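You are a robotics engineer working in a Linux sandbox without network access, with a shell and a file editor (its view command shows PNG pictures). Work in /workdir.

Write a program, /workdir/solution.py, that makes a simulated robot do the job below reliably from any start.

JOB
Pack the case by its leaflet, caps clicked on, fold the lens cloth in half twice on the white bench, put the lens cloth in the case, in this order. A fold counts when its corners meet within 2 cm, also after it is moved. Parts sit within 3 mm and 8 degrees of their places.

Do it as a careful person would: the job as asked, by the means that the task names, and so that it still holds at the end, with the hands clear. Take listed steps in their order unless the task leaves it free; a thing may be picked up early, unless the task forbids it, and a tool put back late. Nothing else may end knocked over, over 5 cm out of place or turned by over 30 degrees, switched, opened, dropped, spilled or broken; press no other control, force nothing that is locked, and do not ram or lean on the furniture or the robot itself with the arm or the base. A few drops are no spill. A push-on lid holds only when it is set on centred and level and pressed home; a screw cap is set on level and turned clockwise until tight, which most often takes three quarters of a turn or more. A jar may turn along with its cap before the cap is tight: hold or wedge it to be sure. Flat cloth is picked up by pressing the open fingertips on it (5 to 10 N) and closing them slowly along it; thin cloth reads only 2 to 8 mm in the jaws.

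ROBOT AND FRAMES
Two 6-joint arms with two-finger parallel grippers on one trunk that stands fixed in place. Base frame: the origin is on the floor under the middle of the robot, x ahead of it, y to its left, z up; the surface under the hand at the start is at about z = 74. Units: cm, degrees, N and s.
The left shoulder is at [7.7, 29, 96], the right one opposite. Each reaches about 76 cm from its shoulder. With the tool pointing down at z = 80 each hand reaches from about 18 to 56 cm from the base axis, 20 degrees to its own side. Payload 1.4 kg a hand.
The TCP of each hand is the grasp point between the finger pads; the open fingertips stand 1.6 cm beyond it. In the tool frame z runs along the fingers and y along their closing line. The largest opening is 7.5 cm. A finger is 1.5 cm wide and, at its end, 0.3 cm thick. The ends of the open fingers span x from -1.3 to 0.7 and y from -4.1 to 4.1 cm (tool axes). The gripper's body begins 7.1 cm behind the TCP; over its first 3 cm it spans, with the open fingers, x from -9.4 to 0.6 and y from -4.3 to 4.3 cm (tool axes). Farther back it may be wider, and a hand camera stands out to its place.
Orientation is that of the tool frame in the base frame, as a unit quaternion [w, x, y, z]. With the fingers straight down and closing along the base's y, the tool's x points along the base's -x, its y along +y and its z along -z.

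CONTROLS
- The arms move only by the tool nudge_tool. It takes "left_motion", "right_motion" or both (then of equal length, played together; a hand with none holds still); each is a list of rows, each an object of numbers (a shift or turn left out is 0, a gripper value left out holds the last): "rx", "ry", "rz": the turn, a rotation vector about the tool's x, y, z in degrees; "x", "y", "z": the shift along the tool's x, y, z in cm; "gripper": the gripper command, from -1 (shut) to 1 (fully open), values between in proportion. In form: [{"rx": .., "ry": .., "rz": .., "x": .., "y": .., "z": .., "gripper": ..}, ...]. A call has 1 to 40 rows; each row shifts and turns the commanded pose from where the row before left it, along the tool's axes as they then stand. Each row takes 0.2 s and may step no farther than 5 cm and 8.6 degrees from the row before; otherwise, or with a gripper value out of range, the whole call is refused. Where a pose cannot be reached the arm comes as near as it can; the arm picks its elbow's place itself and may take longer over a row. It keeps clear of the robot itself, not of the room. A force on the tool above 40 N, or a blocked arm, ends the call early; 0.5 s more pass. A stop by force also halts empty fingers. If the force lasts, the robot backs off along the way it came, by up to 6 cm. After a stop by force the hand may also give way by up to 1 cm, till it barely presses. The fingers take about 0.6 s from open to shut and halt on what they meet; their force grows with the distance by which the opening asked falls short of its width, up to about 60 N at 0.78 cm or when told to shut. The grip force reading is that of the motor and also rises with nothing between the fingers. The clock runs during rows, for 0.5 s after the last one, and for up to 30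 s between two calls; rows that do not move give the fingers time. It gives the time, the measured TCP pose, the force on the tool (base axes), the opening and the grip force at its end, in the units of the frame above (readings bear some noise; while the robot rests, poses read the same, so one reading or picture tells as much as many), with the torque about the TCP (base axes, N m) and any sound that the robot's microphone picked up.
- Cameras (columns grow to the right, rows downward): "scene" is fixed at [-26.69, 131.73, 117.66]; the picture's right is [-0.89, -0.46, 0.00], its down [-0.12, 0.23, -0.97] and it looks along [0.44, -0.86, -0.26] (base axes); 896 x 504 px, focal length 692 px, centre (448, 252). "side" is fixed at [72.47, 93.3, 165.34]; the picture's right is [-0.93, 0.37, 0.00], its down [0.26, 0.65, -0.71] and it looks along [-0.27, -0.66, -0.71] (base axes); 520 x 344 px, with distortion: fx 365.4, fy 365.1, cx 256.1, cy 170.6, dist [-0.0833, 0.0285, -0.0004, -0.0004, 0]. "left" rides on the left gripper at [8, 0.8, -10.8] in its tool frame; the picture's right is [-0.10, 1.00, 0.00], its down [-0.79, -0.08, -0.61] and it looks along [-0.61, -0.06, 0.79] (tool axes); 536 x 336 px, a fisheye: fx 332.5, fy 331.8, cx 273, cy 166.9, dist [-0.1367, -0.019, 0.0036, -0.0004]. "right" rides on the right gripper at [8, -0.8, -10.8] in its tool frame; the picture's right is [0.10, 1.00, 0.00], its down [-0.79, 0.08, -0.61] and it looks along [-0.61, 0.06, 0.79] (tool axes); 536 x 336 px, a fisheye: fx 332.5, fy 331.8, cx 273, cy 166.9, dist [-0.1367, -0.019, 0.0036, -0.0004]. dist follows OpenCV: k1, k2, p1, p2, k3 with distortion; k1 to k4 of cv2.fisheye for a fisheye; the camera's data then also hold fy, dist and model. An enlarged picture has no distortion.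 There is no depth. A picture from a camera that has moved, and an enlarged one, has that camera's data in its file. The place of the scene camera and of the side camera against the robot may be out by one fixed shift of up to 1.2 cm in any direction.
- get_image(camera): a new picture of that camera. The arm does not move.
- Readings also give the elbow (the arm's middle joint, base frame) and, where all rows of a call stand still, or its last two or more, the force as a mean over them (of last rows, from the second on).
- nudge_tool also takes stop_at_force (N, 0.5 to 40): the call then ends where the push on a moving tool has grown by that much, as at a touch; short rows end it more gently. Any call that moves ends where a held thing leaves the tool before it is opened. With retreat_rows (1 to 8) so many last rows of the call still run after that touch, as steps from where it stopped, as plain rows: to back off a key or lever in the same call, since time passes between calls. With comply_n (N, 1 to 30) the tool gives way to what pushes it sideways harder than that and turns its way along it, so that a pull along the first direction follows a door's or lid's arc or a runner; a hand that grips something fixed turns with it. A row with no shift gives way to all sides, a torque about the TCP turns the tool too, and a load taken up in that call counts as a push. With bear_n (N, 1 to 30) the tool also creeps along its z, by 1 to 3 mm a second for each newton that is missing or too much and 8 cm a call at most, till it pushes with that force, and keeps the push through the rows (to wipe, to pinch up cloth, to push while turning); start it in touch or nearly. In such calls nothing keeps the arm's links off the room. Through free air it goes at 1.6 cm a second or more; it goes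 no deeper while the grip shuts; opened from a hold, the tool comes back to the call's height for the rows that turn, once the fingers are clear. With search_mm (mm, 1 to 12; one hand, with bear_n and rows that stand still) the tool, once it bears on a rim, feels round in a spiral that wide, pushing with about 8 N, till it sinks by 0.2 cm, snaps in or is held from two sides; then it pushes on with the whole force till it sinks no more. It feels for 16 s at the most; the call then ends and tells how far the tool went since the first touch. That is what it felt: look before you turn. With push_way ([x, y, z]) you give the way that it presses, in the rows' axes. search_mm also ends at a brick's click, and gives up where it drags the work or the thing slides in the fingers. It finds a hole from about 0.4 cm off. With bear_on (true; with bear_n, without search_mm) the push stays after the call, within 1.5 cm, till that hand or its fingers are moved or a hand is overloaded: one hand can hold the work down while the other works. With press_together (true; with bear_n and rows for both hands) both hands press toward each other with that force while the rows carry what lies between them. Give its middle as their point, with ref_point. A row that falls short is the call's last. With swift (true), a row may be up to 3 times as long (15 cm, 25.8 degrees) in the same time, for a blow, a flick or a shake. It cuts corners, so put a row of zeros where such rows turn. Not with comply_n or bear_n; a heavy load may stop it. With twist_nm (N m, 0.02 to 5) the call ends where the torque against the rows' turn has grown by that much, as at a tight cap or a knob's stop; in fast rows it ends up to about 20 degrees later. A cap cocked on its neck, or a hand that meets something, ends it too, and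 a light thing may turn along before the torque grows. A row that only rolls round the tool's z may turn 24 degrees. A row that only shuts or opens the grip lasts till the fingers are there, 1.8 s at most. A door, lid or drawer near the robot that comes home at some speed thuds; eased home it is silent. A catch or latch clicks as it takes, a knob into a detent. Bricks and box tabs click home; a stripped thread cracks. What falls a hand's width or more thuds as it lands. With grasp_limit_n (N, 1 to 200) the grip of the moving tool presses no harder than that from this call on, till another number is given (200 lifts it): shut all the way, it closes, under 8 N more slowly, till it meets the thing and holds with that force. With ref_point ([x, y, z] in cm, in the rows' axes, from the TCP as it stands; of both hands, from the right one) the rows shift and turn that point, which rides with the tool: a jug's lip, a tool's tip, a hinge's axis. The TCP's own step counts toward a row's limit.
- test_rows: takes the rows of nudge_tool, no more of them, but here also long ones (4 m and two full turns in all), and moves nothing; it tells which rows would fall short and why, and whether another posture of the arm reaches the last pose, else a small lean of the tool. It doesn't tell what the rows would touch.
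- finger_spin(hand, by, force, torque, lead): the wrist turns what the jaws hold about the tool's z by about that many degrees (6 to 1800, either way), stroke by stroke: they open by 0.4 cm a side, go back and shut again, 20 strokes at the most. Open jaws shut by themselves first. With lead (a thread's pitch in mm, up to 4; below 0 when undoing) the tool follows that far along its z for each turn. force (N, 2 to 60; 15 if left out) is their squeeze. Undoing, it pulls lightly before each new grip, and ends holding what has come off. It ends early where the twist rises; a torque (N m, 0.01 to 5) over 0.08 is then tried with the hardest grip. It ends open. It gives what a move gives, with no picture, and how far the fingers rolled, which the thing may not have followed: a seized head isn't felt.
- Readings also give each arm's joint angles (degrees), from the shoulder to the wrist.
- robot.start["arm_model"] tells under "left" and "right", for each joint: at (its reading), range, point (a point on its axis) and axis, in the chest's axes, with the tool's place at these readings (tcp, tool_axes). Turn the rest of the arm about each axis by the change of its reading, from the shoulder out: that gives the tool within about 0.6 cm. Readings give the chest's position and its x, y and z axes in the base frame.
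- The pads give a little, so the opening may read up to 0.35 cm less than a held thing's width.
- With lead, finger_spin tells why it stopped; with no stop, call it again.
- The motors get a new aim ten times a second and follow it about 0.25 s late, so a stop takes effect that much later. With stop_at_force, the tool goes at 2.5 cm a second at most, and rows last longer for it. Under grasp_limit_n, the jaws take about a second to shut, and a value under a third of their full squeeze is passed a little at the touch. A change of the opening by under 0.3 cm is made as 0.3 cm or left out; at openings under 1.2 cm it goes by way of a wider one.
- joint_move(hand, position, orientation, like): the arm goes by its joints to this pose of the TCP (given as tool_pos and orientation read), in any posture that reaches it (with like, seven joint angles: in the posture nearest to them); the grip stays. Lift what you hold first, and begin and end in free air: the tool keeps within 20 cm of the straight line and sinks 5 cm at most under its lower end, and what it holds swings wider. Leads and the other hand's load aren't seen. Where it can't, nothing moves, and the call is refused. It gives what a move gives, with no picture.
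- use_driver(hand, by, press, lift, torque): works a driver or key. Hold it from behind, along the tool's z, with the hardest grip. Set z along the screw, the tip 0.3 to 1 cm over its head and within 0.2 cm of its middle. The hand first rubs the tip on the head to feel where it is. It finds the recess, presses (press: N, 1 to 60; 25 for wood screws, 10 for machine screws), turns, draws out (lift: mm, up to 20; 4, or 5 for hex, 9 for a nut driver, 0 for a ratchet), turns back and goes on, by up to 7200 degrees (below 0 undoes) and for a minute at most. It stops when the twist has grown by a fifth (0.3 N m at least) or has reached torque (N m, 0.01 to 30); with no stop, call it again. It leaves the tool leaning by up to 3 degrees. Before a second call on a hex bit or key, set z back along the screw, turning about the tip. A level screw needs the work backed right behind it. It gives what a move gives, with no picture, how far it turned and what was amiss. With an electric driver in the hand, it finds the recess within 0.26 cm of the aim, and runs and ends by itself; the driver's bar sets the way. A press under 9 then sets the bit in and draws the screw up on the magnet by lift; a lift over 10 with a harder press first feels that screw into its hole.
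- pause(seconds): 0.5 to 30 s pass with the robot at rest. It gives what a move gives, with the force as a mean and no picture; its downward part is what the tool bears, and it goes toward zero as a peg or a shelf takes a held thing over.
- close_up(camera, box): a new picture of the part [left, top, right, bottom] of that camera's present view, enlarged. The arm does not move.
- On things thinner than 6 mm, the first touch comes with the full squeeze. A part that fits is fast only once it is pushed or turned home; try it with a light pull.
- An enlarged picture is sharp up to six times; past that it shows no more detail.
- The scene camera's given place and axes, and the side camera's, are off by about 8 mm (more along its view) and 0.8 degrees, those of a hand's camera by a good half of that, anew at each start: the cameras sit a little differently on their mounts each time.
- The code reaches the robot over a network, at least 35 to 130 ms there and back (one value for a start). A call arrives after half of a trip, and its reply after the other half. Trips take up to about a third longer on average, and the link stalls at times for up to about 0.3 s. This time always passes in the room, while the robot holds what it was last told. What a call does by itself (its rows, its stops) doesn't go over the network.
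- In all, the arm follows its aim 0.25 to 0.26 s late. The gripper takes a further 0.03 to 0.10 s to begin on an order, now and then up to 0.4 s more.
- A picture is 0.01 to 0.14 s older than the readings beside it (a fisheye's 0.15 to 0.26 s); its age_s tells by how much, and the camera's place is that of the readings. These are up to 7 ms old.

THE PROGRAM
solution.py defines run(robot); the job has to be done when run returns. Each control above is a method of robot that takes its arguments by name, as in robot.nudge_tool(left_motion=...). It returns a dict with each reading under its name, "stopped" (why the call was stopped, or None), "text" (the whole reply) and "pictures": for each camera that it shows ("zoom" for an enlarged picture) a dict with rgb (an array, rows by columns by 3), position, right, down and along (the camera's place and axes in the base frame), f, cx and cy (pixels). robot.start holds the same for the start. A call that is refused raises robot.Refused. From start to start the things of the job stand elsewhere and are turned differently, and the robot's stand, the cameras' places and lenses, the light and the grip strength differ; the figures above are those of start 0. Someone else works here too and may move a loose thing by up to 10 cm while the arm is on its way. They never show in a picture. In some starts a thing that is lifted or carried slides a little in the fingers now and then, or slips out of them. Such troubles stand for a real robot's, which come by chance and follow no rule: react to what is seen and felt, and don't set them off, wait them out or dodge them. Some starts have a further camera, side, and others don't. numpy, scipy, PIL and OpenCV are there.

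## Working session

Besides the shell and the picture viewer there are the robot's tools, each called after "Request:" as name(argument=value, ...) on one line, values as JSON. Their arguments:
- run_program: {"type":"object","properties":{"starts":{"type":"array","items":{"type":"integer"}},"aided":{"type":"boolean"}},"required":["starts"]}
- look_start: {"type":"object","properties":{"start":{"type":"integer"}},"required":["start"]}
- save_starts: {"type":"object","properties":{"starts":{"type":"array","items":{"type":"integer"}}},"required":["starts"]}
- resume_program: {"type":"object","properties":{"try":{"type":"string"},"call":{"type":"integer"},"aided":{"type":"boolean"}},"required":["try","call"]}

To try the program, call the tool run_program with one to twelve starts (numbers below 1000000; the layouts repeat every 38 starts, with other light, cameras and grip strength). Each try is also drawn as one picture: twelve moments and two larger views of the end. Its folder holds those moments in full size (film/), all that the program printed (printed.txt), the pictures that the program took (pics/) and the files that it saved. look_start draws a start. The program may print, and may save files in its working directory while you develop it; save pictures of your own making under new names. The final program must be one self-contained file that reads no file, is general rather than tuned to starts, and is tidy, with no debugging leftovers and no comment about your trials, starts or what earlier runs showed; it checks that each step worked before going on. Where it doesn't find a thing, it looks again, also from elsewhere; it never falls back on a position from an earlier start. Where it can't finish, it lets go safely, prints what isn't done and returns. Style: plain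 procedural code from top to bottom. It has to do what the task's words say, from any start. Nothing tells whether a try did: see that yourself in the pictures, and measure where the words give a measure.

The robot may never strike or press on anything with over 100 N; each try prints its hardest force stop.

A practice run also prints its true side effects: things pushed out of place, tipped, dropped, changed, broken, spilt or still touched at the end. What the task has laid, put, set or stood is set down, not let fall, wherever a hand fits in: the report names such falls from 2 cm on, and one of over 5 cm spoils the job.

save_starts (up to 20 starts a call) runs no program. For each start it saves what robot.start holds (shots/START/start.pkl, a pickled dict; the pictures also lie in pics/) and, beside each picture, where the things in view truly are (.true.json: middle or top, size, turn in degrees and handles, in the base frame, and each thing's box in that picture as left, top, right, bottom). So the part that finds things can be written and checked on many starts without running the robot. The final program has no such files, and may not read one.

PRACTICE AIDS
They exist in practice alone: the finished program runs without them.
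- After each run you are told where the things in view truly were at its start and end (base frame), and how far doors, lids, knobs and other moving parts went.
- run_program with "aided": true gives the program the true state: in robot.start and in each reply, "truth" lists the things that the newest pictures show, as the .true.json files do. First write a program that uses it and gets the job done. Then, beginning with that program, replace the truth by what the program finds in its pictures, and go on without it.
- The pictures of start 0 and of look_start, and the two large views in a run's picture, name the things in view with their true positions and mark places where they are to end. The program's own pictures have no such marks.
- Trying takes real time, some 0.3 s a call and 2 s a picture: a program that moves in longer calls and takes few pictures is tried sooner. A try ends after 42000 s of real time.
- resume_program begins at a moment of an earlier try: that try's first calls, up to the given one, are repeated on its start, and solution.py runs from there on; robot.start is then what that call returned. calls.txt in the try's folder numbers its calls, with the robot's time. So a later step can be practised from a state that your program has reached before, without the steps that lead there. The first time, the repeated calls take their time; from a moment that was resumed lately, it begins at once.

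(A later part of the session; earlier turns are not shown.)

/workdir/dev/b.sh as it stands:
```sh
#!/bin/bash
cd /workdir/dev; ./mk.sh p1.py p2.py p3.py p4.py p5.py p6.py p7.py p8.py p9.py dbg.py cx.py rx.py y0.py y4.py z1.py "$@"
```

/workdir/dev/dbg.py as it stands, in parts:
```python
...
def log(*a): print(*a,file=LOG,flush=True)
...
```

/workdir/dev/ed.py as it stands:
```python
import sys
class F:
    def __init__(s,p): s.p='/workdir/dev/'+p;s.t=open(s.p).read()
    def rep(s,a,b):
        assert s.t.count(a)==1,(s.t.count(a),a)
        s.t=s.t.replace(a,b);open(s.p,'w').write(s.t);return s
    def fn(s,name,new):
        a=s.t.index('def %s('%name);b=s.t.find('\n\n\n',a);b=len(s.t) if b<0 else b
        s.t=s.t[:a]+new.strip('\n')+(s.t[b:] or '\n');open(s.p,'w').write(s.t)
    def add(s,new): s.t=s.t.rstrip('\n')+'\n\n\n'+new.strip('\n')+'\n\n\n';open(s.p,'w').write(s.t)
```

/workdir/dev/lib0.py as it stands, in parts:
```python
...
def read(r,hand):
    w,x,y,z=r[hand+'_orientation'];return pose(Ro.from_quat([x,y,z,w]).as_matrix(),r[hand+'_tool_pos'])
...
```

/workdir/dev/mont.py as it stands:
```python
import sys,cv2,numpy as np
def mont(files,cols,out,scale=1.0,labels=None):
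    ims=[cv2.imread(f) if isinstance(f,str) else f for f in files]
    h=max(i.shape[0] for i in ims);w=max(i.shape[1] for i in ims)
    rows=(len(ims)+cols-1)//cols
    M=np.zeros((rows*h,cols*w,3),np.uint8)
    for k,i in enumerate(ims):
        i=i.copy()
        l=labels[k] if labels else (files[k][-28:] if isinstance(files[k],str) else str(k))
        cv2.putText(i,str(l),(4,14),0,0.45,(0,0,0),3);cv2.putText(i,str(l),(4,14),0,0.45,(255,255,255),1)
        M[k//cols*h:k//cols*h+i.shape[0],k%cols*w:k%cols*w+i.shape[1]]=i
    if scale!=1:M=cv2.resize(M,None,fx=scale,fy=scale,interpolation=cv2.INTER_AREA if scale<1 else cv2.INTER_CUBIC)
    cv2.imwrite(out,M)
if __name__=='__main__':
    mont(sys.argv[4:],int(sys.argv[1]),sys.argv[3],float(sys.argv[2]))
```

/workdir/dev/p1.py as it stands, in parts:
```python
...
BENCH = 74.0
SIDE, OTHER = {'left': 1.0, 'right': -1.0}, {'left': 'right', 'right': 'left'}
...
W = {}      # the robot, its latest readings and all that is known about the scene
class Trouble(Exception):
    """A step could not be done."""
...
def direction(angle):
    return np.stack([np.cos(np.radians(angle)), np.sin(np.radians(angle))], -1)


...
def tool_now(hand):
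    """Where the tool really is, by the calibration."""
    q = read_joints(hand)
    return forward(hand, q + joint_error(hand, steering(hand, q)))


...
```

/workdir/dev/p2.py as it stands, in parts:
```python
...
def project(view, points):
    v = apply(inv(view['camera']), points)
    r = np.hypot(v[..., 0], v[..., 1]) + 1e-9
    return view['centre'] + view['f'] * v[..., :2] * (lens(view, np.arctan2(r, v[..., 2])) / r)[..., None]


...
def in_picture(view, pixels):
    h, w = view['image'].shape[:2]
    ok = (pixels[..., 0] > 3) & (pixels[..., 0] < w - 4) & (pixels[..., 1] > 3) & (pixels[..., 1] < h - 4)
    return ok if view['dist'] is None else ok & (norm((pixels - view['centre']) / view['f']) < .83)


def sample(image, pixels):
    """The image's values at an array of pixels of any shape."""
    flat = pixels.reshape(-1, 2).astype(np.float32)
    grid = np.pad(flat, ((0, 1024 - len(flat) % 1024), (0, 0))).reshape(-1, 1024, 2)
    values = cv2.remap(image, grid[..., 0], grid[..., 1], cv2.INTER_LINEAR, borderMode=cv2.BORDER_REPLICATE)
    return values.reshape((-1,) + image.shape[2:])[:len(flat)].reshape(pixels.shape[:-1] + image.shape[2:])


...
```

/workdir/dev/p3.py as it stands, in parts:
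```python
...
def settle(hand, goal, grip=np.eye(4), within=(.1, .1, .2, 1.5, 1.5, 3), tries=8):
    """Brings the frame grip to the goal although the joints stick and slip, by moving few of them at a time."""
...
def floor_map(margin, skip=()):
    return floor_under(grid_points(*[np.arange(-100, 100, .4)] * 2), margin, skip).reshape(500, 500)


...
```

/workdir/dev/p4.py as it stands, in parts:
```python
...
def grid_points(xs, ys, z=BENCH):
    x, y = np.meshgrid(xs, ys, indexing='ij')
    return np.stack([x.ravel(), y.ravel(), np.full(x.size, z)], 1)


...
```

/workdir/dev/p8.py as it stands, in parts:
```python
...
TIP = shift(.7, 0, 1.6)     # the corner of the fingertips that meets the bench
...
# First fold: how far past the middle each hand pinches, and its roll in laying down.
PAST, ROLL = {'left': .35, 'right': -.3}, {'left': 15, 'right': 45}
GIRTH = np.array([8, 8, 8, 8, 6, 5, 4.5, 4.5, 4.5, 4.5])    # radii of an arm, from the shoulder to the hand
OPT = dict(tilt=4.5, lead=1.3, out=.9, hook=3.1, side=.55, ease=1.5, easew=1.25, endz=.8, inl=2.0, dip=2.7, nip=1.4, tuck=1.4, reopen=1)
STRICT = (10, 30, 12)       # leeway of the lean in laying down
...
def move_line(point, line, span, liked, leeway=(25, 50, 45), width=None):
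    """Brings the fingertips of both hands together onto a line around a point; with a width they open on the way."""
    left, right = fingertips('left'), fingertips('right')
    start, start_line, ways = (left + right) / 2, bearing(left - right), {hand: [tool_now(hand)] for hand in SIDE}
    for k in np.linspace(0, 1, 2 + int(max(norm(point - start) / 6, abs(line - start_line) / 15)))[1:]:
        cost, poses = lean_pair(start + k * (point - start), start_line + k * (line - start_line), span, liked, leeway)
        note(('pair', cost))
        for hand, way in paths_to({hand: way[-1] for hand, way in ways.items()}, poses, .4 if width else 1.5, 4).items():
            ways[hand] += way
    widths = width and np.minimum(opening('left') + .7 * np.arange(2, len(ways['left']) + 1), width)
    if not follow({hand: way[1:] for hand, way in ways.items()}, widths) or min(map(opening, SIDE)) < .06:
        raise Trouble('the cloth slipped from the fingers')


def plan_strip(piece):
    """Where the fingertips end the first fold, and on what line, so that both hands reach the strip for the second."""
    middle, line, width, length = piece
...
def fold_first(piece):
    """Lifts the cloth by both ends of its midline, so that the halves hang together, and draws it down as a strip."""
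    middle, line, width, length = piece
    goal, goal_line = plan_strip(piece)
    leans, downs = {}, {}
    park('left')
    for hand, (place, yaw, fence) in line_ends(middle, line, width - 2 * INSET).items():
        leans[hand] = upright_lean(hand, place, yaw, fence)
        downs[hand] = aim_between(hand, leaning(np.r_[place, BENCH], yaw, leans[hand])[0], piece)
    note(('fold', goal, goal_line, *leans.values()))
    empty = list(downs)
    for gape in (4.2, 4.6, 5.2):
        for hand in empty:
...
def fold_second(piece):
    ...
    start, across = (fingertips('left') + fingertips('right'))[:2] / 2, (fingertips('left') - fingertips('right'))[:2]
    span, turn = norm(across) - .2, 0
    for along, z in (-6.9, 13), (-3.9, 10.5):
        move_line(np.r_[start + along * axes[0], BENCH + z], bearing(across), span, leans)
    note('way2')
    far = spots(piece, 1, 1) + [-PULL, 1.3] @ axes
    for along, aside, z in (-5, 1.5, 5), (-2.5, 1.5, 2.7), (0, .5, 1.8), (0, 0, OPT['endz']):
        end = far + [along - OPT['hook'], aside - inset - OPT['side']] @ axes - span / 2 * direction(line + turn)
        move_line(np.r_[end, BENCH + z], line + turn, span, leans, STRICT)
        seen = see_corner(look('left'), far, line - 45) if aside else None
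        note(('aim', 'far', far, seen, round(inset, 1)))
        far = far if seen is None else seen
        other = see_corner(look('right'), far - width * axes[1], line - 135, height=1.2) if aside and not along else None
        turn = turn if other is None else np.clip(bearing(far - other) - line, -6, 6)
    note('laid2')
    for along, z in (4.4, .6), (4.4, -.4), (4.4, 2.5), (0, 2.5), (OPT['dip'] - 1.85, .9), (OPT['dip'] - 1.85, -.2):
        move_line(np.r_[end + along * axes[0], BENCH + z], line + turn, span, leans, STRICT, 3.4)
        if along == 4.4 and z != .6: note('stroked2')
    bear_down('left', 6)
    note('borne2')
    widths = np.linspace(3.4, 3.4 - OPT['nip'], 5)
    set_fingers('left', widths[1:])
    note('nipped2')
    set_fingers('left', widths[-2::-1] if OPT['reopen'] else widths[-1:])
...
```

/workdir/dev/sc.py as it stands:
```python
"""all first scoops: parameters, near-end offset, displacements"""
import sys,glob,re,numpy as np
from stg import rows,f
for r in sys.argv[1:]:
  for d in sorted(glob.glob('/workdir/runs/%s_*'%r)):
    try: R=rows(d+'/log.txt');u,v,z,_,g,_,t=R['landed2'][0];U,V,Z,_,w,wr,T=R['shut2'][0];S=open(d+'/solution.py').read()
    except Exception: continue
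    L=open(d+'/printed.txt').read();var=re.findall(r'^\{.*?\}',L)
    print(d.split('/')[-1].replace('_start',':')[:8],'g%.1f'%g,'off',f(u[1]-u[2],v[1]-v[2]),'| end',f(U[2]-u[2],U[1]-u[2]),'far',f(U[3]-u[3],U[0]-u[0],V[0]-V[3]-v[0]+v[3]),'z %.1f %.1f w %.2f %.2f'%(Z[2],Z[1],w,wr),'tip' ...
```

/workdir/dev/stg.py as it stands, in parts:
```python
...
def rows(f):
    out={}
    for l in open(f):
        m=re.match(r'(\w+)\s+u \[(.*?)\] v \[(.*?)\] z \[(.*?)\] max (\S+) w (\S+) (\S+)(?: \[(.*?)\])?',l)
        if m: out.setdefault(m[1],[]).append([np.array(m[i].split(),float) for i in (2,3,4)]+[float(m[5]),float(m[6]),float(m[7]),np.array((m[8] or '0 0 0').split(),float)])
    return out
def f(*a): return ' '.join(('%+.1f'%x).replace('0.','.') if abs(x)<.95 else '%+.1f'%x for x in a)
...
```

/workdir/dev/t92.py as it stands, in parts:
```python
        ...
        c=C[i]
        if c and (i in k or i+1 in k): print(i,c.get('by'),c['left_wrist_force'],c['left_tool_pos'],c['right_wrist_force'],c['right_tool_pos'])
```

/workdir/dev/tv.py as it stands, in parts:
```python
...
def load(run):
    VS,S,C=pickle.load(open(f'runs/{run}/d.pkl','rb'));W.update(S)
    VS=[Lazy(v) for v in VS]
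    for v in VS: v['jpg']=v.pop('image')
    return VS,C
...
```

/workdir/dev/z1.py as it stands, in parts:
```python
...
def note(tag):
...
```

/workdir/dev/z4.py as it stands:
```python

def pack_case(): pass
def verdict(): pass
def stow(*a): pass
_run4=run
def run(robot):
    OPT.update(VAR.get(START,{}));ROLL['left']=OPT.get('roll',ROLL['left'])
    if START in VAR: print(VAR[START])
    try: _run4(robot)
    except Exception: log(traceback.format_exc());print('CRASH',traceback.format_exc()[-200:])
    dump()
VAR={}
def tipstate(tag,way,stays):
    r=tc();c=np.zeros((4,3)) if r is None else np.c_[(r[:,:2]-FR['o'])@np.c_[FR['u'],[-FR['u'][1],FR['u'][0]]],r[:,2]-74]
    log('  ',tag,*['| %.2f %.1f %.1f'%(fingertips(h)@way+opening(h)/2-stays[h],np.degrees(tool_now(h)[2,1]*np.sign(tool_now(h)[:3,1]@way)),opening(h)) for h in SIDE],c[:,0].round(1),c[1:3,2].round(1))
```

```bash
cd /workdir/dev; for r in 089 090 091 092; do grep -h "^PAST" ../runs/${r}_*/solution.py | sort | uniq -c | cut -c1-70; cat ../runs/${r}_*/printed.txt | grep -o "fold 1 gap [-0-9. ]*shear [-0-9.]*" | awk '{printf "(%s %s|%s) ",$4,$5,$7}'; echo; done; python3 sc.py 091 092 | cut -c1-110
```

```text
      1 PAST, ROLL = {'left': .4, 'right': -.1}, {'left': 15, 'right':

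      6 PAST, ROLL = {'left': .4, 'right': -.1}, {'left': 15, 'right':
(0.4 -0.0|-0.8) (0.0 0.0|-0.7) (0.9 0.1|-0.4) (0.9 2.5|-1.8) (0.2 0.1|-0.8) (-0.8 -0.3|-0.6) 
     12 PAST, ROLL = {'left': .4, 'right': -.1}, {'left': 15, 'right':
(0.1 0.0|-0.8) (0.5 0.0|-0.5) (-0.1 -0.3|-0.5) (0.9 -0.2|-0.3) (0.1 -0.3|-0.5) (0.9 -0.0|-0.3) (0.3 0.0|-1.6) (0.2 -0.3|-0.3) (0.6 -0.1|-0.5) (0.9 -0.4|-0.5) (0.7 -0.1|-0.4) 
     12 PAST, ROLL = {'left': .05, 'right': -.1}, {'left': 15, 'right'
(-2.8 -0.0|-1.9) (-0.3 -0.3|-0.7) (1.0 -0.0|-0.6) (0.3 -0.1|-0.6) (0.2 0.0|-0.6) (0.3 0.4|-0.8) (-0.2 -0.4|-0.6) (-1.4 0.1|-1.5) (-0.1 -0.2|-0.5) (0.4 0.6|-0.8) (-0.3 0.0|-0.9) (0.2 -0.2|-0.5) 
091:1075 g4.7 off +.4 +.0 | end +2.9 +2.8 far -.5 -.7 +.2 z 0.0 0.3 w 0.25 0.29 tip +1.5
091:1094 g4.7 off +.6 -.3 | end +2.9 +3.0 far -.3 -.7 +.5 z 0.1 0.5 w 0.28 0.25 tip +1.5
091:1106 g4.7 off +.3 -.2 | end +3.3 +3.3 far -.5 -.7 +.3 z 0.1 0.4 w 0.25 0.28 tip +2.2
091:1107 g4.7 off +.5 -.3 | end +3.0 +3.0 far -.3 -.4 +.1 z 0.1 0.4 w 0.23 0.26 tip +1.7
091:1113 g4.7 off +.3 -.0 | end +2.9 +2.8 far -.5 -.5 -.0 z 0.1 0.4 w 0.27 0.36 tip +1.7
091:1125 g4.7 off +1.4 +.1 | end +3.2 +3.2 far -.3 -.6 +.2 z 0.1 1.8 w 0.23 0.23 tip +2.0
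091:1132 g4.7 off +.4 -.3 | end +3.0 +3.0 far -.3 -.5 +.1 z 0.0 0.4 w 0.27 0.49 tip +1.8
091:1144 g4.7 off +.4 -.1 | end +3.1 +3.0 far -.3 -.5 +.3 z 0.1 0.6 w 0.27 0.27 tip +1.7
091:1145 g4.7 off +.5 -.3 | end +3.2 +3.1 far -.5 -.6 -.1 z 0.2 0.5 w 0.26 0.27 tip +2.0
091:1151 g4.7 off +.3 -.1 | end +2.8 +2.8 far -.2 -.6 +.5 z 0.1 0.3 w 0.43 0.27 tip +1.7
092:1163 g4.7 off +1.9 -.0 | end +3.2 +3.2 far -.3 -.4 +.3 z 0.1 1.5 w 0.22 0.22 tip +2.0
092:1170 g4.7 off +.8 -.3 | end +2.4 +3.0 far -.2 -.4 +.2 z 0.2 1.5 w 0.88 0.41 tip +1.7
092:1182 g4.7 off +.4 -.0 | end +3.3 +3.2 far -.2 -.4 +.3 z 0.1 0.5 w 0.24 0.00 tip +2.0
092:1183 g4.7 off +.6 -.1 | end +2.9 +3.0 far -.4 -.6 +.3 z 1.4 2.0 w 0.16 0.20 tip +1.8
092:1189 g4.7 off +.6 +.0 | end +3.1 +3.0 far -.3 -.6 +.1 z 0.1 0.4 w 0.24 0.27 tip +1.9
092:1201 g4.7 off +.7 +.4 | end +2.8 +2.7 far -.3 -1.4 +1.8 z 1.3 1.7 w 0.17 0.25 tip +2.0
092:1208 g4.7 off +.8 -.4 | end +2.9 +2.9 far -.3 -.5 +.4 z 0.1 0.5 w 0.29 0.25 tip +1.7
092:1220 g4.6 off +1.5 +.1 | end +3.0 +3.0 far -.4 -.6 +.2 z 1.2 1.6 w 0.20 0.48 tip +1.9
092:1221 g4.7 off +.5 -.2 | end +2.9 +2.9 far -.3 -1.5 +2.1 z 0.2 0.7 w 0.18 0.26 tip +2.0
092:1227 g4.7 off +.8 +.6 | end +3.2 +3.2 far -.4 -.2 +.2 z 0.1 2.7 w 0.23 0.23 tip +2.2
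092:1262 g4.7 off +.8 +.1 | end +2.7 +2.7 far -.6 -1.1 +.8 z 0.9 0.9 w 0.62 0.52 tip +1.6
092:1300 g4.7 off +.5 -.2 | end +2.5 +2.7 far -.4 -.5 +.1 z 0.1 1.0 w 0.85 0.25 tip +1.9
```

```bash
cd /workdir; wc summ.txt dev/queue.txt; head -c 600 summ.txt; for v in v3 v4 v5 v6 v7 v8 v9 sfold; do echo "== $v"; grep -A1 "^def " dev/p8_$v.py | grep '"""' | grep -i "fold\|flip\|turn.*over\|scoop\|layer" | cut -c1-170; done
```

```text
  536  5542 36080 summ.txt
    0     2    25 dev/queue.txt
  536  5544 36105 total
== 0 ['scene', 'right', 'left', 'side'] [30.67, 12.94, 95.86] [30.62, -12.79, 95.8] [-26.69 131.73 117.66] 692.4 [ 72.47  93.3  165.34]
    polish tin [50.0, -36.8, 75.6] [4.6, 4.6, 3.2] -76.0 
    eye loupe [42.6, -5.4, 75.8] [4.2, 4.2, 3.6] 135.0 
    lens brush [50.4, 5.6, 77.8] [2.3, 2.3, 7.6] 85.0 
    dust blower [42.1, -26.5, 78.6] [4.5, 4.5, 9.2] -91.0 
    swab tube [42.6, -18.0, 77.5] [2.6, 2.6, 6.9] 134.0 
    lens cleaner [36.1, -23.1, 78.1] [3.4, 3.4, 8.2] 18.0 
    cleaner cap [33.7, 13.6, 75.3] [2.9, 2.9, 2.6] 55.0 
    swab cap [43.3, 4.5, 74.7] [2.8, 2.8, 1.4] -6.0 
    polish== v3
    """Where to lay the cloth after the first fold, so that both hands reach it for the second: fingertips and line."""
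    """For each straight lean the cost of laying the folded cloth in the bay, and how: place, yaw and side."""
    """Pinches the folded cloth beside its last crease, which is on the right of the line, and lays it in the bay."""
== v4
    """Where the fingertips end the first fold, and on what line, so that both hands reach the strip for the second."""
    """Where the fingertips end the second fold, and on what line: near the robot, with the crease toward it."""
    """Draws the folded cloth by its closed corner, which points along the course, into the bay."""
== v5
    """Presses the fingertips on the very edge: on the crease, or on the lower layer's hem beside the upper layer."""
    """Where the fingertips end the first fold, and on what line, so that both hands reach the strip for the second."""
    """Where the fingertips end the second fold, and on what line: near the robot, with the crease toward it."""
    """Draws the folded cloth by its closed corner, which points along the course, into the bay."""
== v6
    """Where the fingertips end the first fold, and on what line, so that both hands reach the strip for the second."""
    """Scoops up the strip's near end at both corners and lays it on the far end."""
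    """Draws the folded cloth by its closed corner, which points along the course, into the bay."""
== v7
    """Where the fingertips end the first fold, and on what line, so that both hands reach the strip for the second."""
    """Scoops up the strip's near end at both corners, lays it on the far end and strokes it flat."""
    """Draws the folded cloth by its closed corner, which points along the course, into the bay."""
== v8
    """Where the fingertips end the first fold, and on what line, so that both hands reach the strip for the second."""
    """Scoops up both layers of the strip's near end at its corners. Gives the leans and the left hand's inset."""
    """Draws the folded cloth by its closed corner, which points along the course, into the bay."""
== v9
    """Gathers all layers at an edge of the cloth: one finger sweeps in over the bench while the other stays over the cloth.
    """Where the fingertips end the first fold, and on what line, so that both hands reach the strip for the second."""
    """Scoops up both layers of the strip's near end. Gives the leans, and the left hand's place from its corner."""
    """Pinches the four layers at the packet's open corner from the side, so that their tips come to lie together."""
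    """Draws the folded cloth by its closed corner, which points along the course, into the bay."""
== sfold
    """Where the fingertips end the first fold, and on what line, so that both hands reach the strip for the second."""
    """Where the fingertips end the second fold, and on what line: near the robot and the case."""
    """Draws the folded cloth by its closed corner, which points along the course, into the bay."""
```

```bash
cd /workdir/dev; cat > un.py <<'E'
import sys,glob,numpy as np
from stg import rows,f
for r in sys.argv[1:]:
  for d in sorted(glob.glob('/workdir/runs/%s_*'%r)):
    try: R=rows(d+'/log.txt');sh=R['shut2'][-1];L=R['laid2'][0];R['rel2']
    except Exception: continue
    if sh[2][1]>.9 or sh[1][0]-sh[1][3]>1.8: continue
    s=d.split('/')[-1].replace('_start',':')
    b=(L[0][0]+L[0][3])/2;bv=(L[1][0]+L[1][3])/2
    s+=' w %.2f %.2f tip %s z %.1f ends %s z %.1f %.1f'%(L[4],L[5],f(L[6][0]-b),L[6][2],f(L[0][1]-b,L[0][2]-b),L[2][1],L[2][2])
    for t,k in(('stroked2',0),('borne2',0),('opened2',0),('rel2',0)):
        if t in R: u,v,z,m=R[t][k][:4];s+=' |%s %s b%s'%(t[0],f((u[1]+u[2])/2-b),f((u[0]+u[3])/2-b))
    s+=' z %.1f %.1f Pv %s>%s = %.1f'%(z[1],z[2],f((L[1][1]+L[1][2])/2-bv),f((v[1]+v[2]-v[0]-v[3])/2),m)
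    print(s)
E
python3 un.py 090 091 092 094
```

```text
091:1075 w 0.25 0.27 tip -3.3 z 0.9 ends -3.4 -3.3 z 1.3 1.1 |s +.4 b+.2 |b +.5 b+.3 |o +.7 b+.3 |r +.4 b+.3 z 1.1 1.0 Pv -.2>+.0 = 1.5
091:1094 w 0.28 0.25 tip -3.8 z 0.9 ends -3.4 -3.3 z 1.7 1.3 |s +.2 b-.1 |b -.2 b-.1 |o -.2 b-.1 |r -.3 b-.1 z 0.8 0.8 Pv -.6>-.6 = 1.2
091:1106 w 0.25 0.28 tip -4.0 z 0.8 ends -3.2 -3.2 z 1.4 1.2 |s +.9 b+.1 |b +.8 b+.0 |o +.8 b+.0 |r +.5 b-.0 z 1.1 1.1 Pv -.6>-.5 = 1.5
091:1107 w 0.23 0.26 tip -3.6 z 0.9 ends -3.3 -3.2 z 1.6 1.3 |s +.4 b+.0 |b +.3 b-.1 |o +.4 b-.1 |r +.2 b-.1 z 1.0 1.1 Pv -1.2>-1.1 = 1.7
091:1113 w 0.25 0.36 tip -2.5 z 0.7 ends -3.6 -3.5 z 1.3 1.1 |s +.0 b+.0 |b +.0 b+.0 |o +.0 b+.0 |r -.2 b+.0 z 1.1 1.0 Pv -.6>-.2 = 1.3
091:1132 w 0.27 0.27 tip -3.3 z 0.8 ends -3.3 -3.2 z 1.7 1.3 |s +.3 b+.3 |b -.5 b+.2 |o -.5 b+.2 |r -.8 b+.2 z 1.1 0.8 Pv -1.0>-1.6 = 2.4
091:1144 w 0.27 0.27 tip -4.5 z 0.8 ends -3.5 -3.5 z 1.5 1.1 |s +.2 b+.2 |b +.2 b+.2 |o +.3 b+.2 |r -.1 b+.1 z 1.1 1.0 Pv -.5>+.2 = 1.6
091:1145 w 0.26 0.27 tip -3.5 z 0.8 ends -3.4 -3.5 z 1.6 1.4 |s +.0 b+.1 |b -.4 b+.0 |o -.4 b+.0 |r -.5 b+.1 z 1.1 1.5 Pv -.7>-.6 = 2.4
091:1151 w 0.39 0.27 tip -3.2 z 0.8 ends -3.8 -3.8 z 1.3 1.1 |s -.4 b+.1 |b -.5 b-.2 |o -.3 b-.1 |r -.7 b-.1 z 1.2 1.0 Pv -.6>-.6 = 1.9
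092:1182 w 0.24 0.17 tip -4.4 z 0.6 ends -3.4 -3.4 z 1.3 0.9 |s +1.3 b+.0 |b +1.3 b+.1 |o +1.3 b+.1 |r +1.2 b+.1 z 1.1 1.3 Pv +.6>+1.2 = 2.7
092:1189 w 0.24 0.27 tip -2.2 z 0.7 ends -3.1 -3.1 z 1.3 1.0 |s +.7 b+.1 |b +.6 b+.0 |o +.8 b+.1 |r +.3 b+.1 z 1.0 1.2 Pv -.3>+.1 = 1.2
092:1208 w 0.29 0.25 tip -3.2 z 0.8 ends -3.1 -3.1 z 1.7 1.3 |s +.0 b-.1 |b +.3 b+.1 |o +.4 b+.1 |r +.2 b+.0 z 1.0 1.1 Pv -.0>+.7 = 1.6
092:1262 w 0.21 0.49 tip -4.0 z 0.9 ends -3.7 -3.7 z 2.1 2.0 |s -.2 b+.3 |b -.2 b+.3 |o +.0 b+.3 |r -.1 b+.3 z 1.7 1.5 Pv -.5>+1.1 = 2.3
094:1315 w 0.25 0.27 tip -3.7 z 0.9 ends -3.1 -3.1 z 1.6 1.4 |s +.6 b-.1 |b +.6 b-.1 |o +.3 b+.0 |r +.4 b+.1 z 1.0 0.7 Pv -.4>-.2 = 1.4
094:1335 w 0.24 0.24 tip -3.3 z 0.7 ends -3.8 -3.1 z 1.6 1.0 |s +.2 b-.2 |b +.2 b-.2 |o +.3 b-.2 |r +.2 b-.2 z 0.9 0.8 Pv -.6>-.2 = 1.3
094:1341 w 0.35 0.26 tip -2.9 z 0.8 ends -3.0 -3.0 z 1.5 1.1 |s +1.1 b+.1 |b +1.0 b+.0 |o +1.1 b-.1 |r +.9 b-.1 z 1.0 1.1 Pv -.4>+.4 = 2.1
094:1372 w 0.24 0.24 tip -3.9 z 0.6 ends -3.3 -3.3 z 1.3 1.0 |s +.3 b+.0 |b +.3 b+.0 |o +.5 b+.1 |r +.2 b+.1 z 1.1 1.1 Pv -.2>+.3 = 1.4
094:1373 w 0.26 0.26 tip -4.3 z 0.9 ends -4.0 -3.8 z 1.6 1.3 |s -.8 b-.4 |b -.9 b-.4 |o -1.1 b-.4 |r -1.2 b-.4 z 1.2 1.1 Pv -.7>-.3 = 2.2
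094:1398 w 0.27 0.41 tip -3.3 z 0.8 ends -3.0 -3.1 z 1.8 1.5 |s +.4 b-.1 |b +.5 b-.1 |o +.5 b-.1 |r +.3 b-.1 z 1.0 1.0 Pv -.1>+.5 = 1.5
```

```bash
cd /workdir/dev; cat tv.py | head -20; cat > tr.py <<'E'
from tv import *
import glob,re
from stg import rows,f
for r in sys.argv[1:]:
  for d in sorted(glob.glob('/workdir/runs/%s_*'%r)):
    try: R=rows(d+'/log.txt');sh=R['shut2'][-1];L=R['laid2'][0];R['rel2']
    except Exception: continue
    if sh[2][1]>.9 or sh[1][0]-sh[1][3]>1.8: continue
    t=open(d+'/log.txt').read();n=int(re.search(r'laid2.* (\d+)\n',t)[1]);VS,C=load(d.split('/')[-1])
    fars=re.findall(r'aim far \[(.*?)\] (None|\[.*?\])',t);far=np.array(fars[-1][0].split(),float);line=float(re.findall(r'STAGE STRIP.*\]\), ([\d.]+)',t)[-1]);ax=direction(line+np.array([-90,0]))
    while not C[n-1] or 'left_tool_pos' not in C[n-1]: n-=1
    W['reply']=C[n-1];tp={h:((tool_now(h)@TIP)[:2,3]-far)@ax.T for h in SIDE};u,v,z,m=R['rel2'][0][:4]
    print(d[-13:],''.join('-' if x[1]=='None' else 's' for x in fars),'L',f(*tp['left']),'R',f(*tp['right']),'ends-c0',f(L[0][2]-L[0][0]),'ends-tip',f(L[0][2]-L[0][0]-tp['left'][0]),'roll',f(*[np.degrees(tool_now(h)[:2,2]@ax[0]) for h in SIDE]),'P',f((u[1]+u[2]-u[0]-u[3])/2,(v[1]+v[2]-v[0]-v[3])/2))
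E
python3 tr.py 091 092 094
```

```text
"""rectified views: python3 dev/tv.py run cx,cy half n0:n1 [z]"""
import sys,os,pickle;os.chdir('/workdir')
exec(''.join(open(f'dev/p{i}.py').read() for i in range(1,9)))
note=lambda *a:None
np.set_printoptions(precision=2,suppress=True,linewidth=200)
class Lazy(dict):
    def __missing__(s,k):
        if k!='image': raise KeyError(k)
        s[k]=cv2.imdecode(s['jpg'],1).astype(np.float32)/np.float32(s['white']);return s[k]
def load(run):
    VS,S,C=pickle.load(open(f'runs/{run}/d.pkl','rb'));W.update(S)
    VS=[Lazy(v) for v in VS]
    for v in VS: v['jpg']=v.pop('image')
    return VS,C
def rect_view(v,c,half,z=74.2,s=10):
    xs=c[0]+np.arange(half[0],-half[0],-1/s);ys=c[1]+np.arange(half[1],-half[1],-1/s);P=grid_points(xs,ys,z);px=project(v,P)
    im=(sample(v['image'],px)*in_picture(v,px)[:,None]).reshape(len(xs),len(ys),3);im=np.ascontiguousarray((im[...,::-1]*200).clip(0,255).astype(np.uint8))
    def at(p): return (int((c[1]+half[1]-p[1])*s),int((c[0]+half[0]-p[0])*s))
    for k in range(-40,80,5):
        cv2.line(im,at((k,c[1]+half[1])),at((k,c[1]+half[1]-.6)),(0,0,255));cv2.line(im,at((c[0]+half[0],k)),at((c[0]+half[0]-.6,k)),(0,0,255))
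091_start1075 sss- L -3.5 -2.9 R -3.2 -12.9 ends-c0 -3.8 ends-tip -.3 roll -1.3 +2.1 P +.1 +.0
091_start1094 sss- L -3.5 -3.0 R -3.2 -13.7 ends-c0 -3.6 ends-tip -.1 roll -.1 -.1 P -.2 -.6
091_start1106 sss- L -3.2 -3.1 R -3.1 -13.7 ends-c0 -3.6 ends-tip -.4 roll -.0 +1.0 P +.5 -.5
091_start1107 sss- L -3.2 -2.8 R -3.1 -14.0 ends-c0 -3.4 ends-tip -.2 roll +.8 +.2 P +.3 -1.1
091_start1113 sss- L -3.4 -2.8 R -3.3 -13.0 ends-c0 -3.8 ends-tip -.4 roll -1.1 +1.8 P -.2 -.2
091_start1132 sss- L -3.0 -3.4 R -2.9 -13.8 ends-c0 -3.4 ends-tip -.4 roll +1.5 -1.1 P -1.0 -1.6
091_start1144 -ss- L -3.5 -2.9 R -3.1 -13.8 ends-c0 -3.6 ends-tip -.1 roll +.7 -1.4 P -.2 +.2
091_start1145 sss- L -3.4 -2.9 R -3.3 -12.9 ends-c0 -3.9 ends-tip -.5 roll -.2 +.7 P -.6 -.6
091_start1151 -ss- L -3.4 -3.3 R -3.5 -14.1 ends-c0 -4.1 ends-tip -.7 roll +.7 -1.0 P -.5 -.6
092_start1182 sss- L -3.3 -2.0 R -2.1 -11.3 ends-c0 -3.5 ends-tip -.2 roll -.2 +2.1 P +1.0 +1.2
092_start1189 sss- L -3.2 -2.3 R -3.7 -12.7 ends-c0 -3.4 ends-tip -.2 roll -1.9 +2.6 P +.2 +.1
092_start1208 sss- L -3.1 -2.2 R -2.6 -13.2 ends-c0 -3.4 ends-tip -.3 roll +1.8 -1.6 P +.2 +.7
092_start1262 -ss- L -3.4 -2.8 R -2.7 -11.7 ends-c0 -4.2 ends-tip -.8 roll +1.8 +9.8 P -.4 +1.1
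094_start1315 sss- L -2.8 -2.6 R -3.2 -12.8 ends-c0 -3.4 ends-tip -.6 roll +.7 +12.1 P +.3 -.2
094_start1335 sss- L -3.4 -2.8 R -2.8 -13.4 ends-c0 -3.5 ends-tip -.1 roll -.6 +.1 P +.4 -.2
094_start1341 sss- L -3.1 -2.4 R -3.3 -12.7 ends-c0 -3.5 ends-tip -.4 roll -.1 +.2 P +.9 +.4
094_start1372 sss- L -3.1 -2.6 R -2.8 -12.5 ends-c0 -3.7 ends-tip -.6 roll +1.3 -1.3 P +.1 +.3
094_start1373 sss- L -3.3 -2.6 R -2.8 -12.9 ends-c0 -4.2 ends-tip -.9 roll +1.3 -1.8 P -.8 -.3
094_start1398 sss- L -2.8 -2.4 R -2.7 -13.7 ends-c0 -3.5 ends-tip -.7 roll +1.2 -.6 P +.3 +.5
```

```bash
cd /workdir/dev; cat > v1.py <<'E'
from tv import *
from mont import mont
ims=[]
for s in sys.argv[1:]:
    VS,C=load(s);v=VS[-1];c=[x['corners'] for x in C if x and 'corners' in x][-1]
    xs=c[:,0].mean()+np.arange(4,-8,-1/30);ys=c[:,1].mean()+np.arange(4,-8,-1/30);P=grid_points(xs,ys,74.5);px=project(v,P)
    im=(sample(v['image'],px)*in_picture(v,px)[:,None]).reshape(len(xs),len(ys),3);ims.append(np.ascontiguousarray((im[...,::-1]*220).clip(0,255).astype(np.uint8)));print(v['camera'][:3,3])
mont(ims,3,'/workdir/v/a.png',labels=sys.argv[1:])
E
python3 v1.py 094_start1373 094_start1341 094_start1372 094_start1334 094_start1379 094_start1315
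```

```text
[ 50.82  15.98 104.22]
[ 50.2   10.84 105.48]
[ 45.93  16.14 104.84]
[ 43.74  24.08 103.96]
[ 43.12  25.5  102.51]
[ 40.53  12.48 103.29]
```

View /workdir/v/a.png

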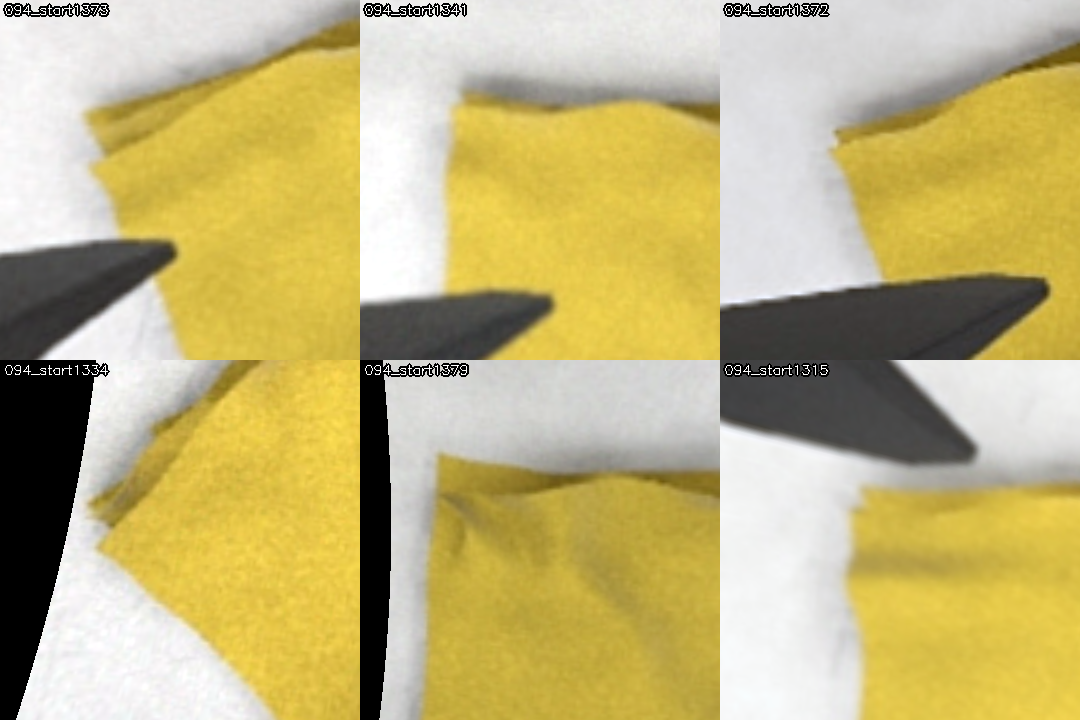

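```bash
cd /workdir/dev; cat > sg.py <<'E'
from tv import *
import glob,re
from stg import rows,f
for r in sys.argv[1:]:
  for d in sorted(glob.glob('/workdir/runs/%s_*'%r)):
    try: R=rows(d+'/log.txt');u,v,z,_,g,_,t=R['landed2'][0];U,V,Z,_,w,wr,T=R['shut2'][0]
    except Exception: continue
    t=open(d+'/log.txt').read();n0=int(re.search(r'landed2.* (\d+)\n',t)[1]);n1=int(re.search(r'shut2.* (\d+)\n',t)[1]);VS,C=load(d.split('/')[-1])
    line=float(re.findall(r'STAGE STRIP.*\]\), ([\d.]+)',t)[0]);ax=direction(line+np.array([-90,0]))
    m=re.search(r'STAGE STRIP.*?aim left \[(.*?)\] (None|\[.*?\])',t,re.S);c=np.array((m[1] if m[2]=='None' else m[2][1:-1]).split(),float)
    cs=[x for x in C[n0-1:n1] if x and 'left_tool_pos' in x];o=[]
    for x in (cs[0],cs[1],cs[-1]):
        W['reply']=x;Tn=tool_now('left');o+=['|',f(*((Tn@TIP)[:2,3]-c)@ax.T),'r%+.0f p%.0f'%(np.degrees(Tn[:2,2]@ax[0]),np.degrees(-Tn[:2,2]@ax[1])),'F%.0f'%x['left_wrist_force'][2]]
    dv=V[0]-V[3]-v[0]+v[3]
    print(d[-13:].replace('_start',':'),'SUCK' if dv>1.2 else 'JAM ' if w>.55 else 'UP  ' if Z[1]>1.2 else 'ok  ',f(u[1]-u[2],v[1]-v[2]),*o,'w%.2f g%.0f'%(w,cs[-1]['left_gripper_force']),'' if m[2]!='None' else 'blind')
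E
python3 sg.py 083 084 085 090 091 092 094
```

```text
/083:500 ok   +.5 -.4 | +1.4 -1.8 r+2 p33 F8 | +3.4 -1.8 r+1 p33 F8 | +3.4 -1.9 r+1 p33 F3 w0.28 g55 
/083:501 JAM  +.6 +.0 | +1.4 -1.8 r+2 p33 F10 | +3.3 -1.9 r+0 p33 F10 | +3.3 -2.1 r+0 p33 F2 w0.75 g49 
/083:502 ok   +.8 +.2 | +1.0 -1.9 r+2 p33 F8 | +3.1 -2.0 r+1 p33 F8 | +3.1 -2.0 r+1 p33 F2 w0.17 g57 
/083:504 JAM  +.6 +.0 | +1.5 -1.9 r+2 p33 F8 | +3.4 -2.0 r-0 p33 F9 | +3.3 -2.1 r-1 p33 F2 w0.84 g20 
/083:505 JAM  +.1 -1.0 | +1.2 -2.1 r+2 p33 F8 | +3.6 -2.1 r+0 p33 F8 | +3.6 -2.2 r+0 p33 F1 w0.88 g44 
/083:513 SUCK +.0 -.2 | +1.4 -1.9 r+2 p33 F8 | +3.2 -1.8 r-0 p33 F10 | +3.2 -2.1 r-1 p33 F0 w0.21 g58 
/083:520 ok   +.3 -.2 | +1.1 -1.7 r+2 p33 F9 | +3.4 -1.5 r+0 p33 F9 | +3.5 -1.7 r+0 p34 F0 w0.25 g56 
091:1075 ok   +.4 +.0 | +1.5 -1.8 r+4 p32 F8 | +3.0 -1.7 r+1 p32 F12 | +3.0 -1.8 r+1 p33 F0 w0.25 g54 
091:1094 ok   +.6 -.3 | +1.3 -1.9 r+3 p33 F10 | +3.0 -1.8 r+0 p33 F10 | +2.8 -2.1 r-0 p33 F0 w0.28 g50 
091:1106 ok   +.3 -.2 | +1.1 -1.7 r+3 p33 F14 | +3.3 -1.8 r+1 p33 F11 | +3.3 -2.0 r+1 p33 F4 w0.25 g57 
091:1107 ok   +.5 -.3 | +1.4 -1.8 r+4 p33 F9 | +3.2 -2.0 r+2 p33 F10 | +3.2 -2.0 r+2 p33 F1 w0.23 g58 
091:1113 ok   +.3 -.0 | +1.3 -1.8 r+3 p33 F8 | +3.1 -1.7 r+1 p32 F10 | +3.0 -1.9 r+1 p33 F0 w0.27 g53 
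091:1125 UP   +1.4 +.1 | +1.4 -1.8 r+4 p33 F7 | +3.4 -1.9 r+2 p33 F8 | +3.4 -2.0 r+2 p33 F1 w0.23 g54 
091:1132 ok   +.4 -.3 | +1.3 -2.0 r+3 p33 F11 | +3.1 -2.1 r+1 p33 F12 | +3.0 -2.3 r+1 p34 F1 w0.27 g50 
091:1144 ok   +.4 -.1 | +1.2 -1.7 r+3 p33 F8 | +3.0 -1.7 r+1 p33 F11 | +3.0 -1.9 r+0 p33 F1 w0.27 g57 
091:1145 ok   +.5 -.3 | +1.3 -1.9 r+3 p33 F8 | +3.3 -1.9 r+2 p33 F8 | +3.2 -2.0 r+2 p33 F1 w0.26 g58 
091:1151 ok   +.3 -.1 | +1.3 -2.1 r+3 p33 F8 | +3.0 -2.1 r+1 p33 F8 | +3.0 -2.2 r+1 p33 F2 w0.43 g9 
092:1163 UP   +1.9 -.0 | +1.3 -1.9 r+3 p33 F8 | +3.3 -2.0 r+2 p33 F7 | +3.3 -2.1 r+2 p33 F1 w0.22 g54 
092:1170 JAM  +.8 -.3 | +1.4 -1.9 r+3 p33 F6 | +3.2 -1.8 r+1 p32 F9 | +3.1 -2.0 r+1 p33 F1 w0.88 g50 
092:1182 ok   +.4 -.0 | +1.2 -1.8 r+3 p33 F8 | +3.1 -1.6 r+1 p32 F11 | +3.3 -1.7 r+1 p33 F2 w0.24 g58 
092:1183 UP   +.6 -.1 | +1.2 -2.0 r+3 p33 F8 | +3.1 -2.4 r+1 p34 F8 | +3.0 -2.5 r+1 p34 F1 w0.16 g58 
092:1189 ok   +.6 +.0 | +1.3 -1.9 r+4 p33 F10 | +3.3 -1.8 r+1 p33 F10 | +3.2 -2.1 r+1 p33 F0 w0.24 g53 
092:1201 SUCK +.7 +.4 | +.9 -2.0 r+3 p33 F8 | +2.9 -2.2 r+1 p33 F7 | +2.9 -2.2 r+1 p33 F2 w0.17 g54 
092:1208 ok   +.8 -.4 | +1.2 -1.8 r+3 p33 F8 | +3.0 -1.7 r+1 p33 F10 | +2.9 -1.9 r+1 p33 F2 w0.29 g50 
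092:1220 UP   +1.5 +.1 | +1.1 -1.9 r+4 p33 F11 | +2.9 -2.0 r+1 p33 F12 | +3.0 -2.3 r+2 p34 F3 w0.20 g57 
092:1221 SUCK +.5 -.2 | +1.1 -2.0 r+3 p33 F7 | +3.2 -2.3 r+1 p33 F7 | +3.2 -2.4 r+2 p33 F1 w0.18 g58 
092:1227 UP   +.8 +.6 | +1.2 -2.0 r+3 p33 F8 | +3.3 -2.1 r+1 p33 F8 | +3.3 -2.2 r+1 p34 F0 w0.23 g53 
092:1262 JAM  +.8 +.1 | +1.4 -1.9 r+3 p33 F9 | +3.0 -2.0 r+1 p33 F8 | +3.0 -2.1 r+1 p33 F0 w0.62 g16 
092:1300 JAM  +.5 -.2 | +1.2 -2.0 r+3 p33 F6 | +3.2 -2.0 r+1 p33 F7 | +3.2 -2.1 r+1 p33 F-1 w0.85 g57 
094:1315 ok   +.3 -.1 | +1.2 -2.0 r+3 p32 F6 | +2.9 -2.1 r+2 p32 F8 | +3.1 -2.1 r+2 p33 F2 w0.27 g54 
094:1334 SUCK +.3 -.1 | +1.2 -1.8 r+3 p33 F14 | +2.8 -1.9 r+2 p33 F12 | +2.9 -2.3 r+2 p34 F2 w0.25 g57 
094:1335 ok   +.7 -.1 | +1.3 -1.9 r+3 p33 F9 | +2.8 -1.9 r+1 p33 F10 | +2.8 -2.1 r+1 p33 F0 w0.24 g58 
094:1341 ok   +.5 -.1 | +1.3 -1.9 r+3 p32 F8 | +2.8 -1.9 r+1 p33 F7 | +2.9 -2.0 r+1 p33 F0 w0.35 g19 
094:1360 ok   +.6 -.4 | +1.1 -1.8 r+3 p33 F10 | +2.5 -1.9 r+1 p33 F9 | +2.5 -1.9 r+1 p33 F2 w0.15 g50 
094:1372 ok   +.5 +.0 | +1.1 -1.9 r+3 p32 F5 | +2.5 -1.9 r+1 p32 F12 | +2.6 -2.1 r+1 p33 F0 w0.24 g57 
094:1373 ok   +.6 +.0 | +1.4 -1.8 r+4 p32 F9 | +2.8 -2.0 r+2 p33 F9 | +3.1 -2.2 r+2 p33 F0 w0.26 g56 
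094:1379 UP   +.8 -.0 | +1.1 -2.2 r+3 p33 F6 | +2.7 -2.2 r+1 p33 F5 | +2.9 -2.3 r+1 p33 F3 w0.18 g53 
094:1398 ok   +.5 -.3 | +1.3 -1.9 r+3 p33 F8 | +2.6 -1.8 r+1 p32 F10 | +2.8 -1.9 r+1 p33 F1 w0.27 g50 
```

```bash
cd /workdir/dev; cat > v2.py <<'E'
from tv import *
from mont import mont
import re
ims=[]
for s in sys.argv[1:]:
    d=s.split('/')[0].replace(':','_start');VS,C=load(d);t=open('runs/%s/log.txt'%d).read();n=int(re.search(r'shut2.* (\d+)\n',t)[1])
    v=[v for v in VS if v['n']>=n][0];im=(v['image'][...,::-1]*200).clip(0,255).astype(np.uint8)
    ims.append(cv2.resize(np.ascontiguousarray(im[90:270,170:350]),None,fx=1.5,fy=1.5))
mont(ims,4,'/workdir/v/a.png',labels=sys.argv[1:])
E
python3 v2.py 094:1315/ok 094:1372/ok 091:1075/ok 091:1145/ok 094:1334/suck 092:1201/suck 092:1221/suck 094:1360/lost 092:1170/jam 092:1300/jam 092:1183/up 094:1379/up
```

```text
(no output)
```

View /workdir/v/a.png

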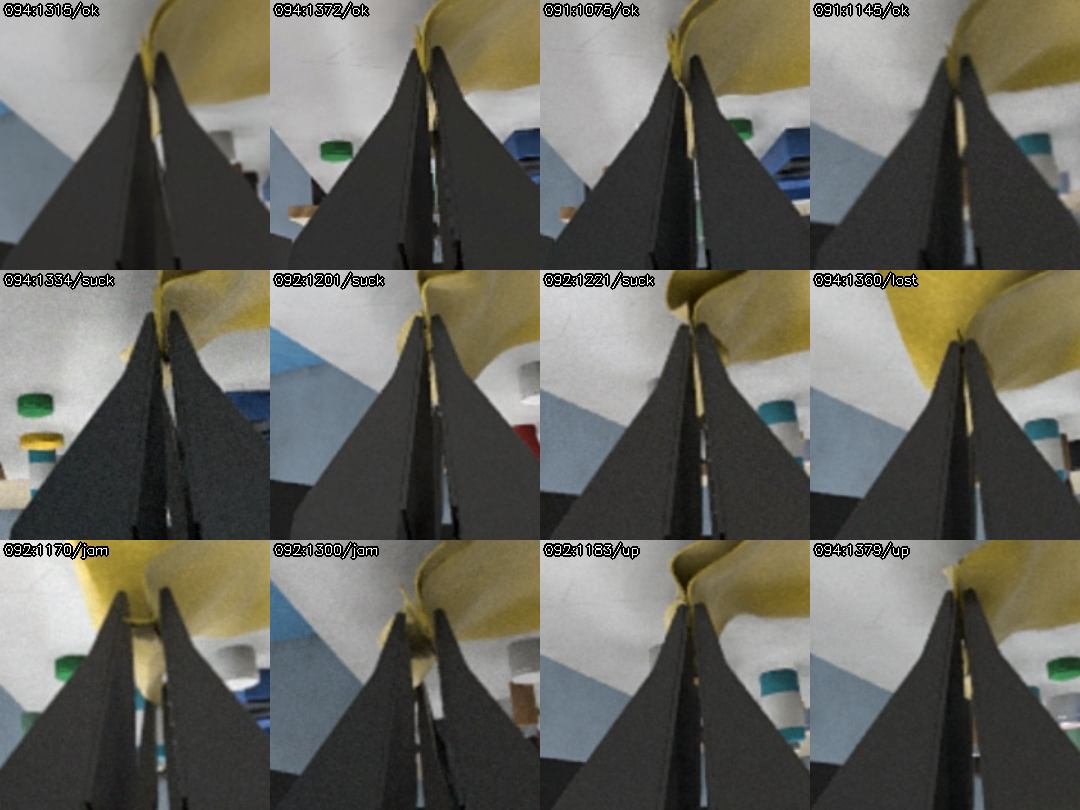

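```bash
cd /workdir/dev; cat > e.py <<'E'
from ed import F
f=F('p8.py')
f.rep("{'left': .35, 'right': -.3}","{'left': .45, 'right': -.55}")
f.rep("hook=3.1, side=.55","hook=3.2, side=.6")
f.rep("""        raise Trouble('the cloth slipped from the fingers')


def plan_strip""","""        raise Trouble('the cloth slipped from the fingers')
    return poses


def plan_strip""")
f.rep("""        move_line(np.r_[end, BENCH + z], line + turn, span, leans, STRICT)
        seen""","""        poses = move_line(np.r_[end, BENCH + z], line + turn, span, leans, STRICT)
        seen""")
f.rep("""    note('laid2')
""","""    for hand, T in poses.items():
        settle(hand, T @ TIP, TIP, (.15, .15, .3, 4, 4, 8), 4)
    note('laid2')
""")
f.rep("""    goal, goal_line = plan_strip(piece)
""","""    W['floor'] = floor_map(2)
    goal, goal_line = plan_strip(piece)
    W['floor'] = floor_map(1)
""")
E
python3 e.py; python3 - <<'E'
s=[1391,1414,1417,1411,1410,1436,1429,1452,1455,1449,1448,1474]
print([x%38 for x in s])
import re
t=open('z4.py').read()
t=re.sub(r'VAR=\{.*\}\n','VAR=%r\n'%{x:dict(inl=1.5 if i<6 else 1.1) for i,x in enumerate(s)},t);open('z4.py','w').write(t)
E
./b.sh z4.py && for l in 23 8 5; do timeout 550 python3 mock.py $l | tail -2; grep "cost\|TROUBLE" /tmp/mock/log.txt | tr '\n' ';'; done
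```

```text
[23, 8, 11, 5, 4, 30, 23, 8, 11, 5, 4, 30]
MOCK 23 done 84 calls 220 s sim 57 s real
cost reach the cloth with both hands -0.6;cost lay down the folded cloth 3.1;cost look at the cloth 0.7;cost look at the cloth 0.5;cost fold the strip 2.9;cost look at the cloth 0.7;cost look at the cloth 0.7;Not done: folding the cloth, putting the cloth in the case, as the cloth does not get folded.
MOCK 8 done 57 calls 121 s sim 74 s real
cost reach the cloth with both hands 0.6;cost slide the cloth into reach -16.8;cost reach the cloth with both hands 0.6;cost slide the cloth into reach -16.8;cost reach the cloth with both hands 0.6;cost slide the cloth into reach -16.8;cost reach the cloth with both hands 0.6;cost slide the cloth into reach -16.8;cost lay down the folded cloth 11.8;cost look at the cloth 251.9;  TROUBLE Trouble: there is no way to look at the cloth;cost lay down the folded cloth 11.8;cost look at the cloth 251.9;  TROUBLE Trouble: there is no way to look at the cloth;cost lay down the folded cloth 11.8;cost look at the cloth 251.9;  TROUBLE Trouble: there is no way to look at the cloth;cost lay down the folded cloth 11.8;cost look at the cloth 251.9;  TROUBLE Trouble: there is no way to look at the cloth;cost lay down the folded cloth 11.8;cost look at the cloth 251.9;  TROUBLE Trouble: there is no way to look at the cloth;cost lay down the folded cloth 11.8;cost look at the cloth 251.9;  TROUBLE Trouble: there is no way to look at the cloth;  TROUBLE Trouble: the cloth does not get folded;MOCK 5 done 104 calls 266 s sim 62 s real
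cost reach the cloth with both hands 0.3;cost slide the cloth into reach -17.1;cost reach the cloth with both hands 0.3;cost slide the cloth into reach -17.1;cost reach the cloth with both hands 0.3;cost slide the cloth into reach -17.1;cost reach the cloth with both hands 0.3;cost slide the cloth into reach -17.1;cost lay down the folded cloth 3.1;cost look at the cloth 0.9;cost look at the cloth 0.5;cost fold the strip 2.9;cost look at the cloth 0.7;cost look at the cloth 0.7;
```

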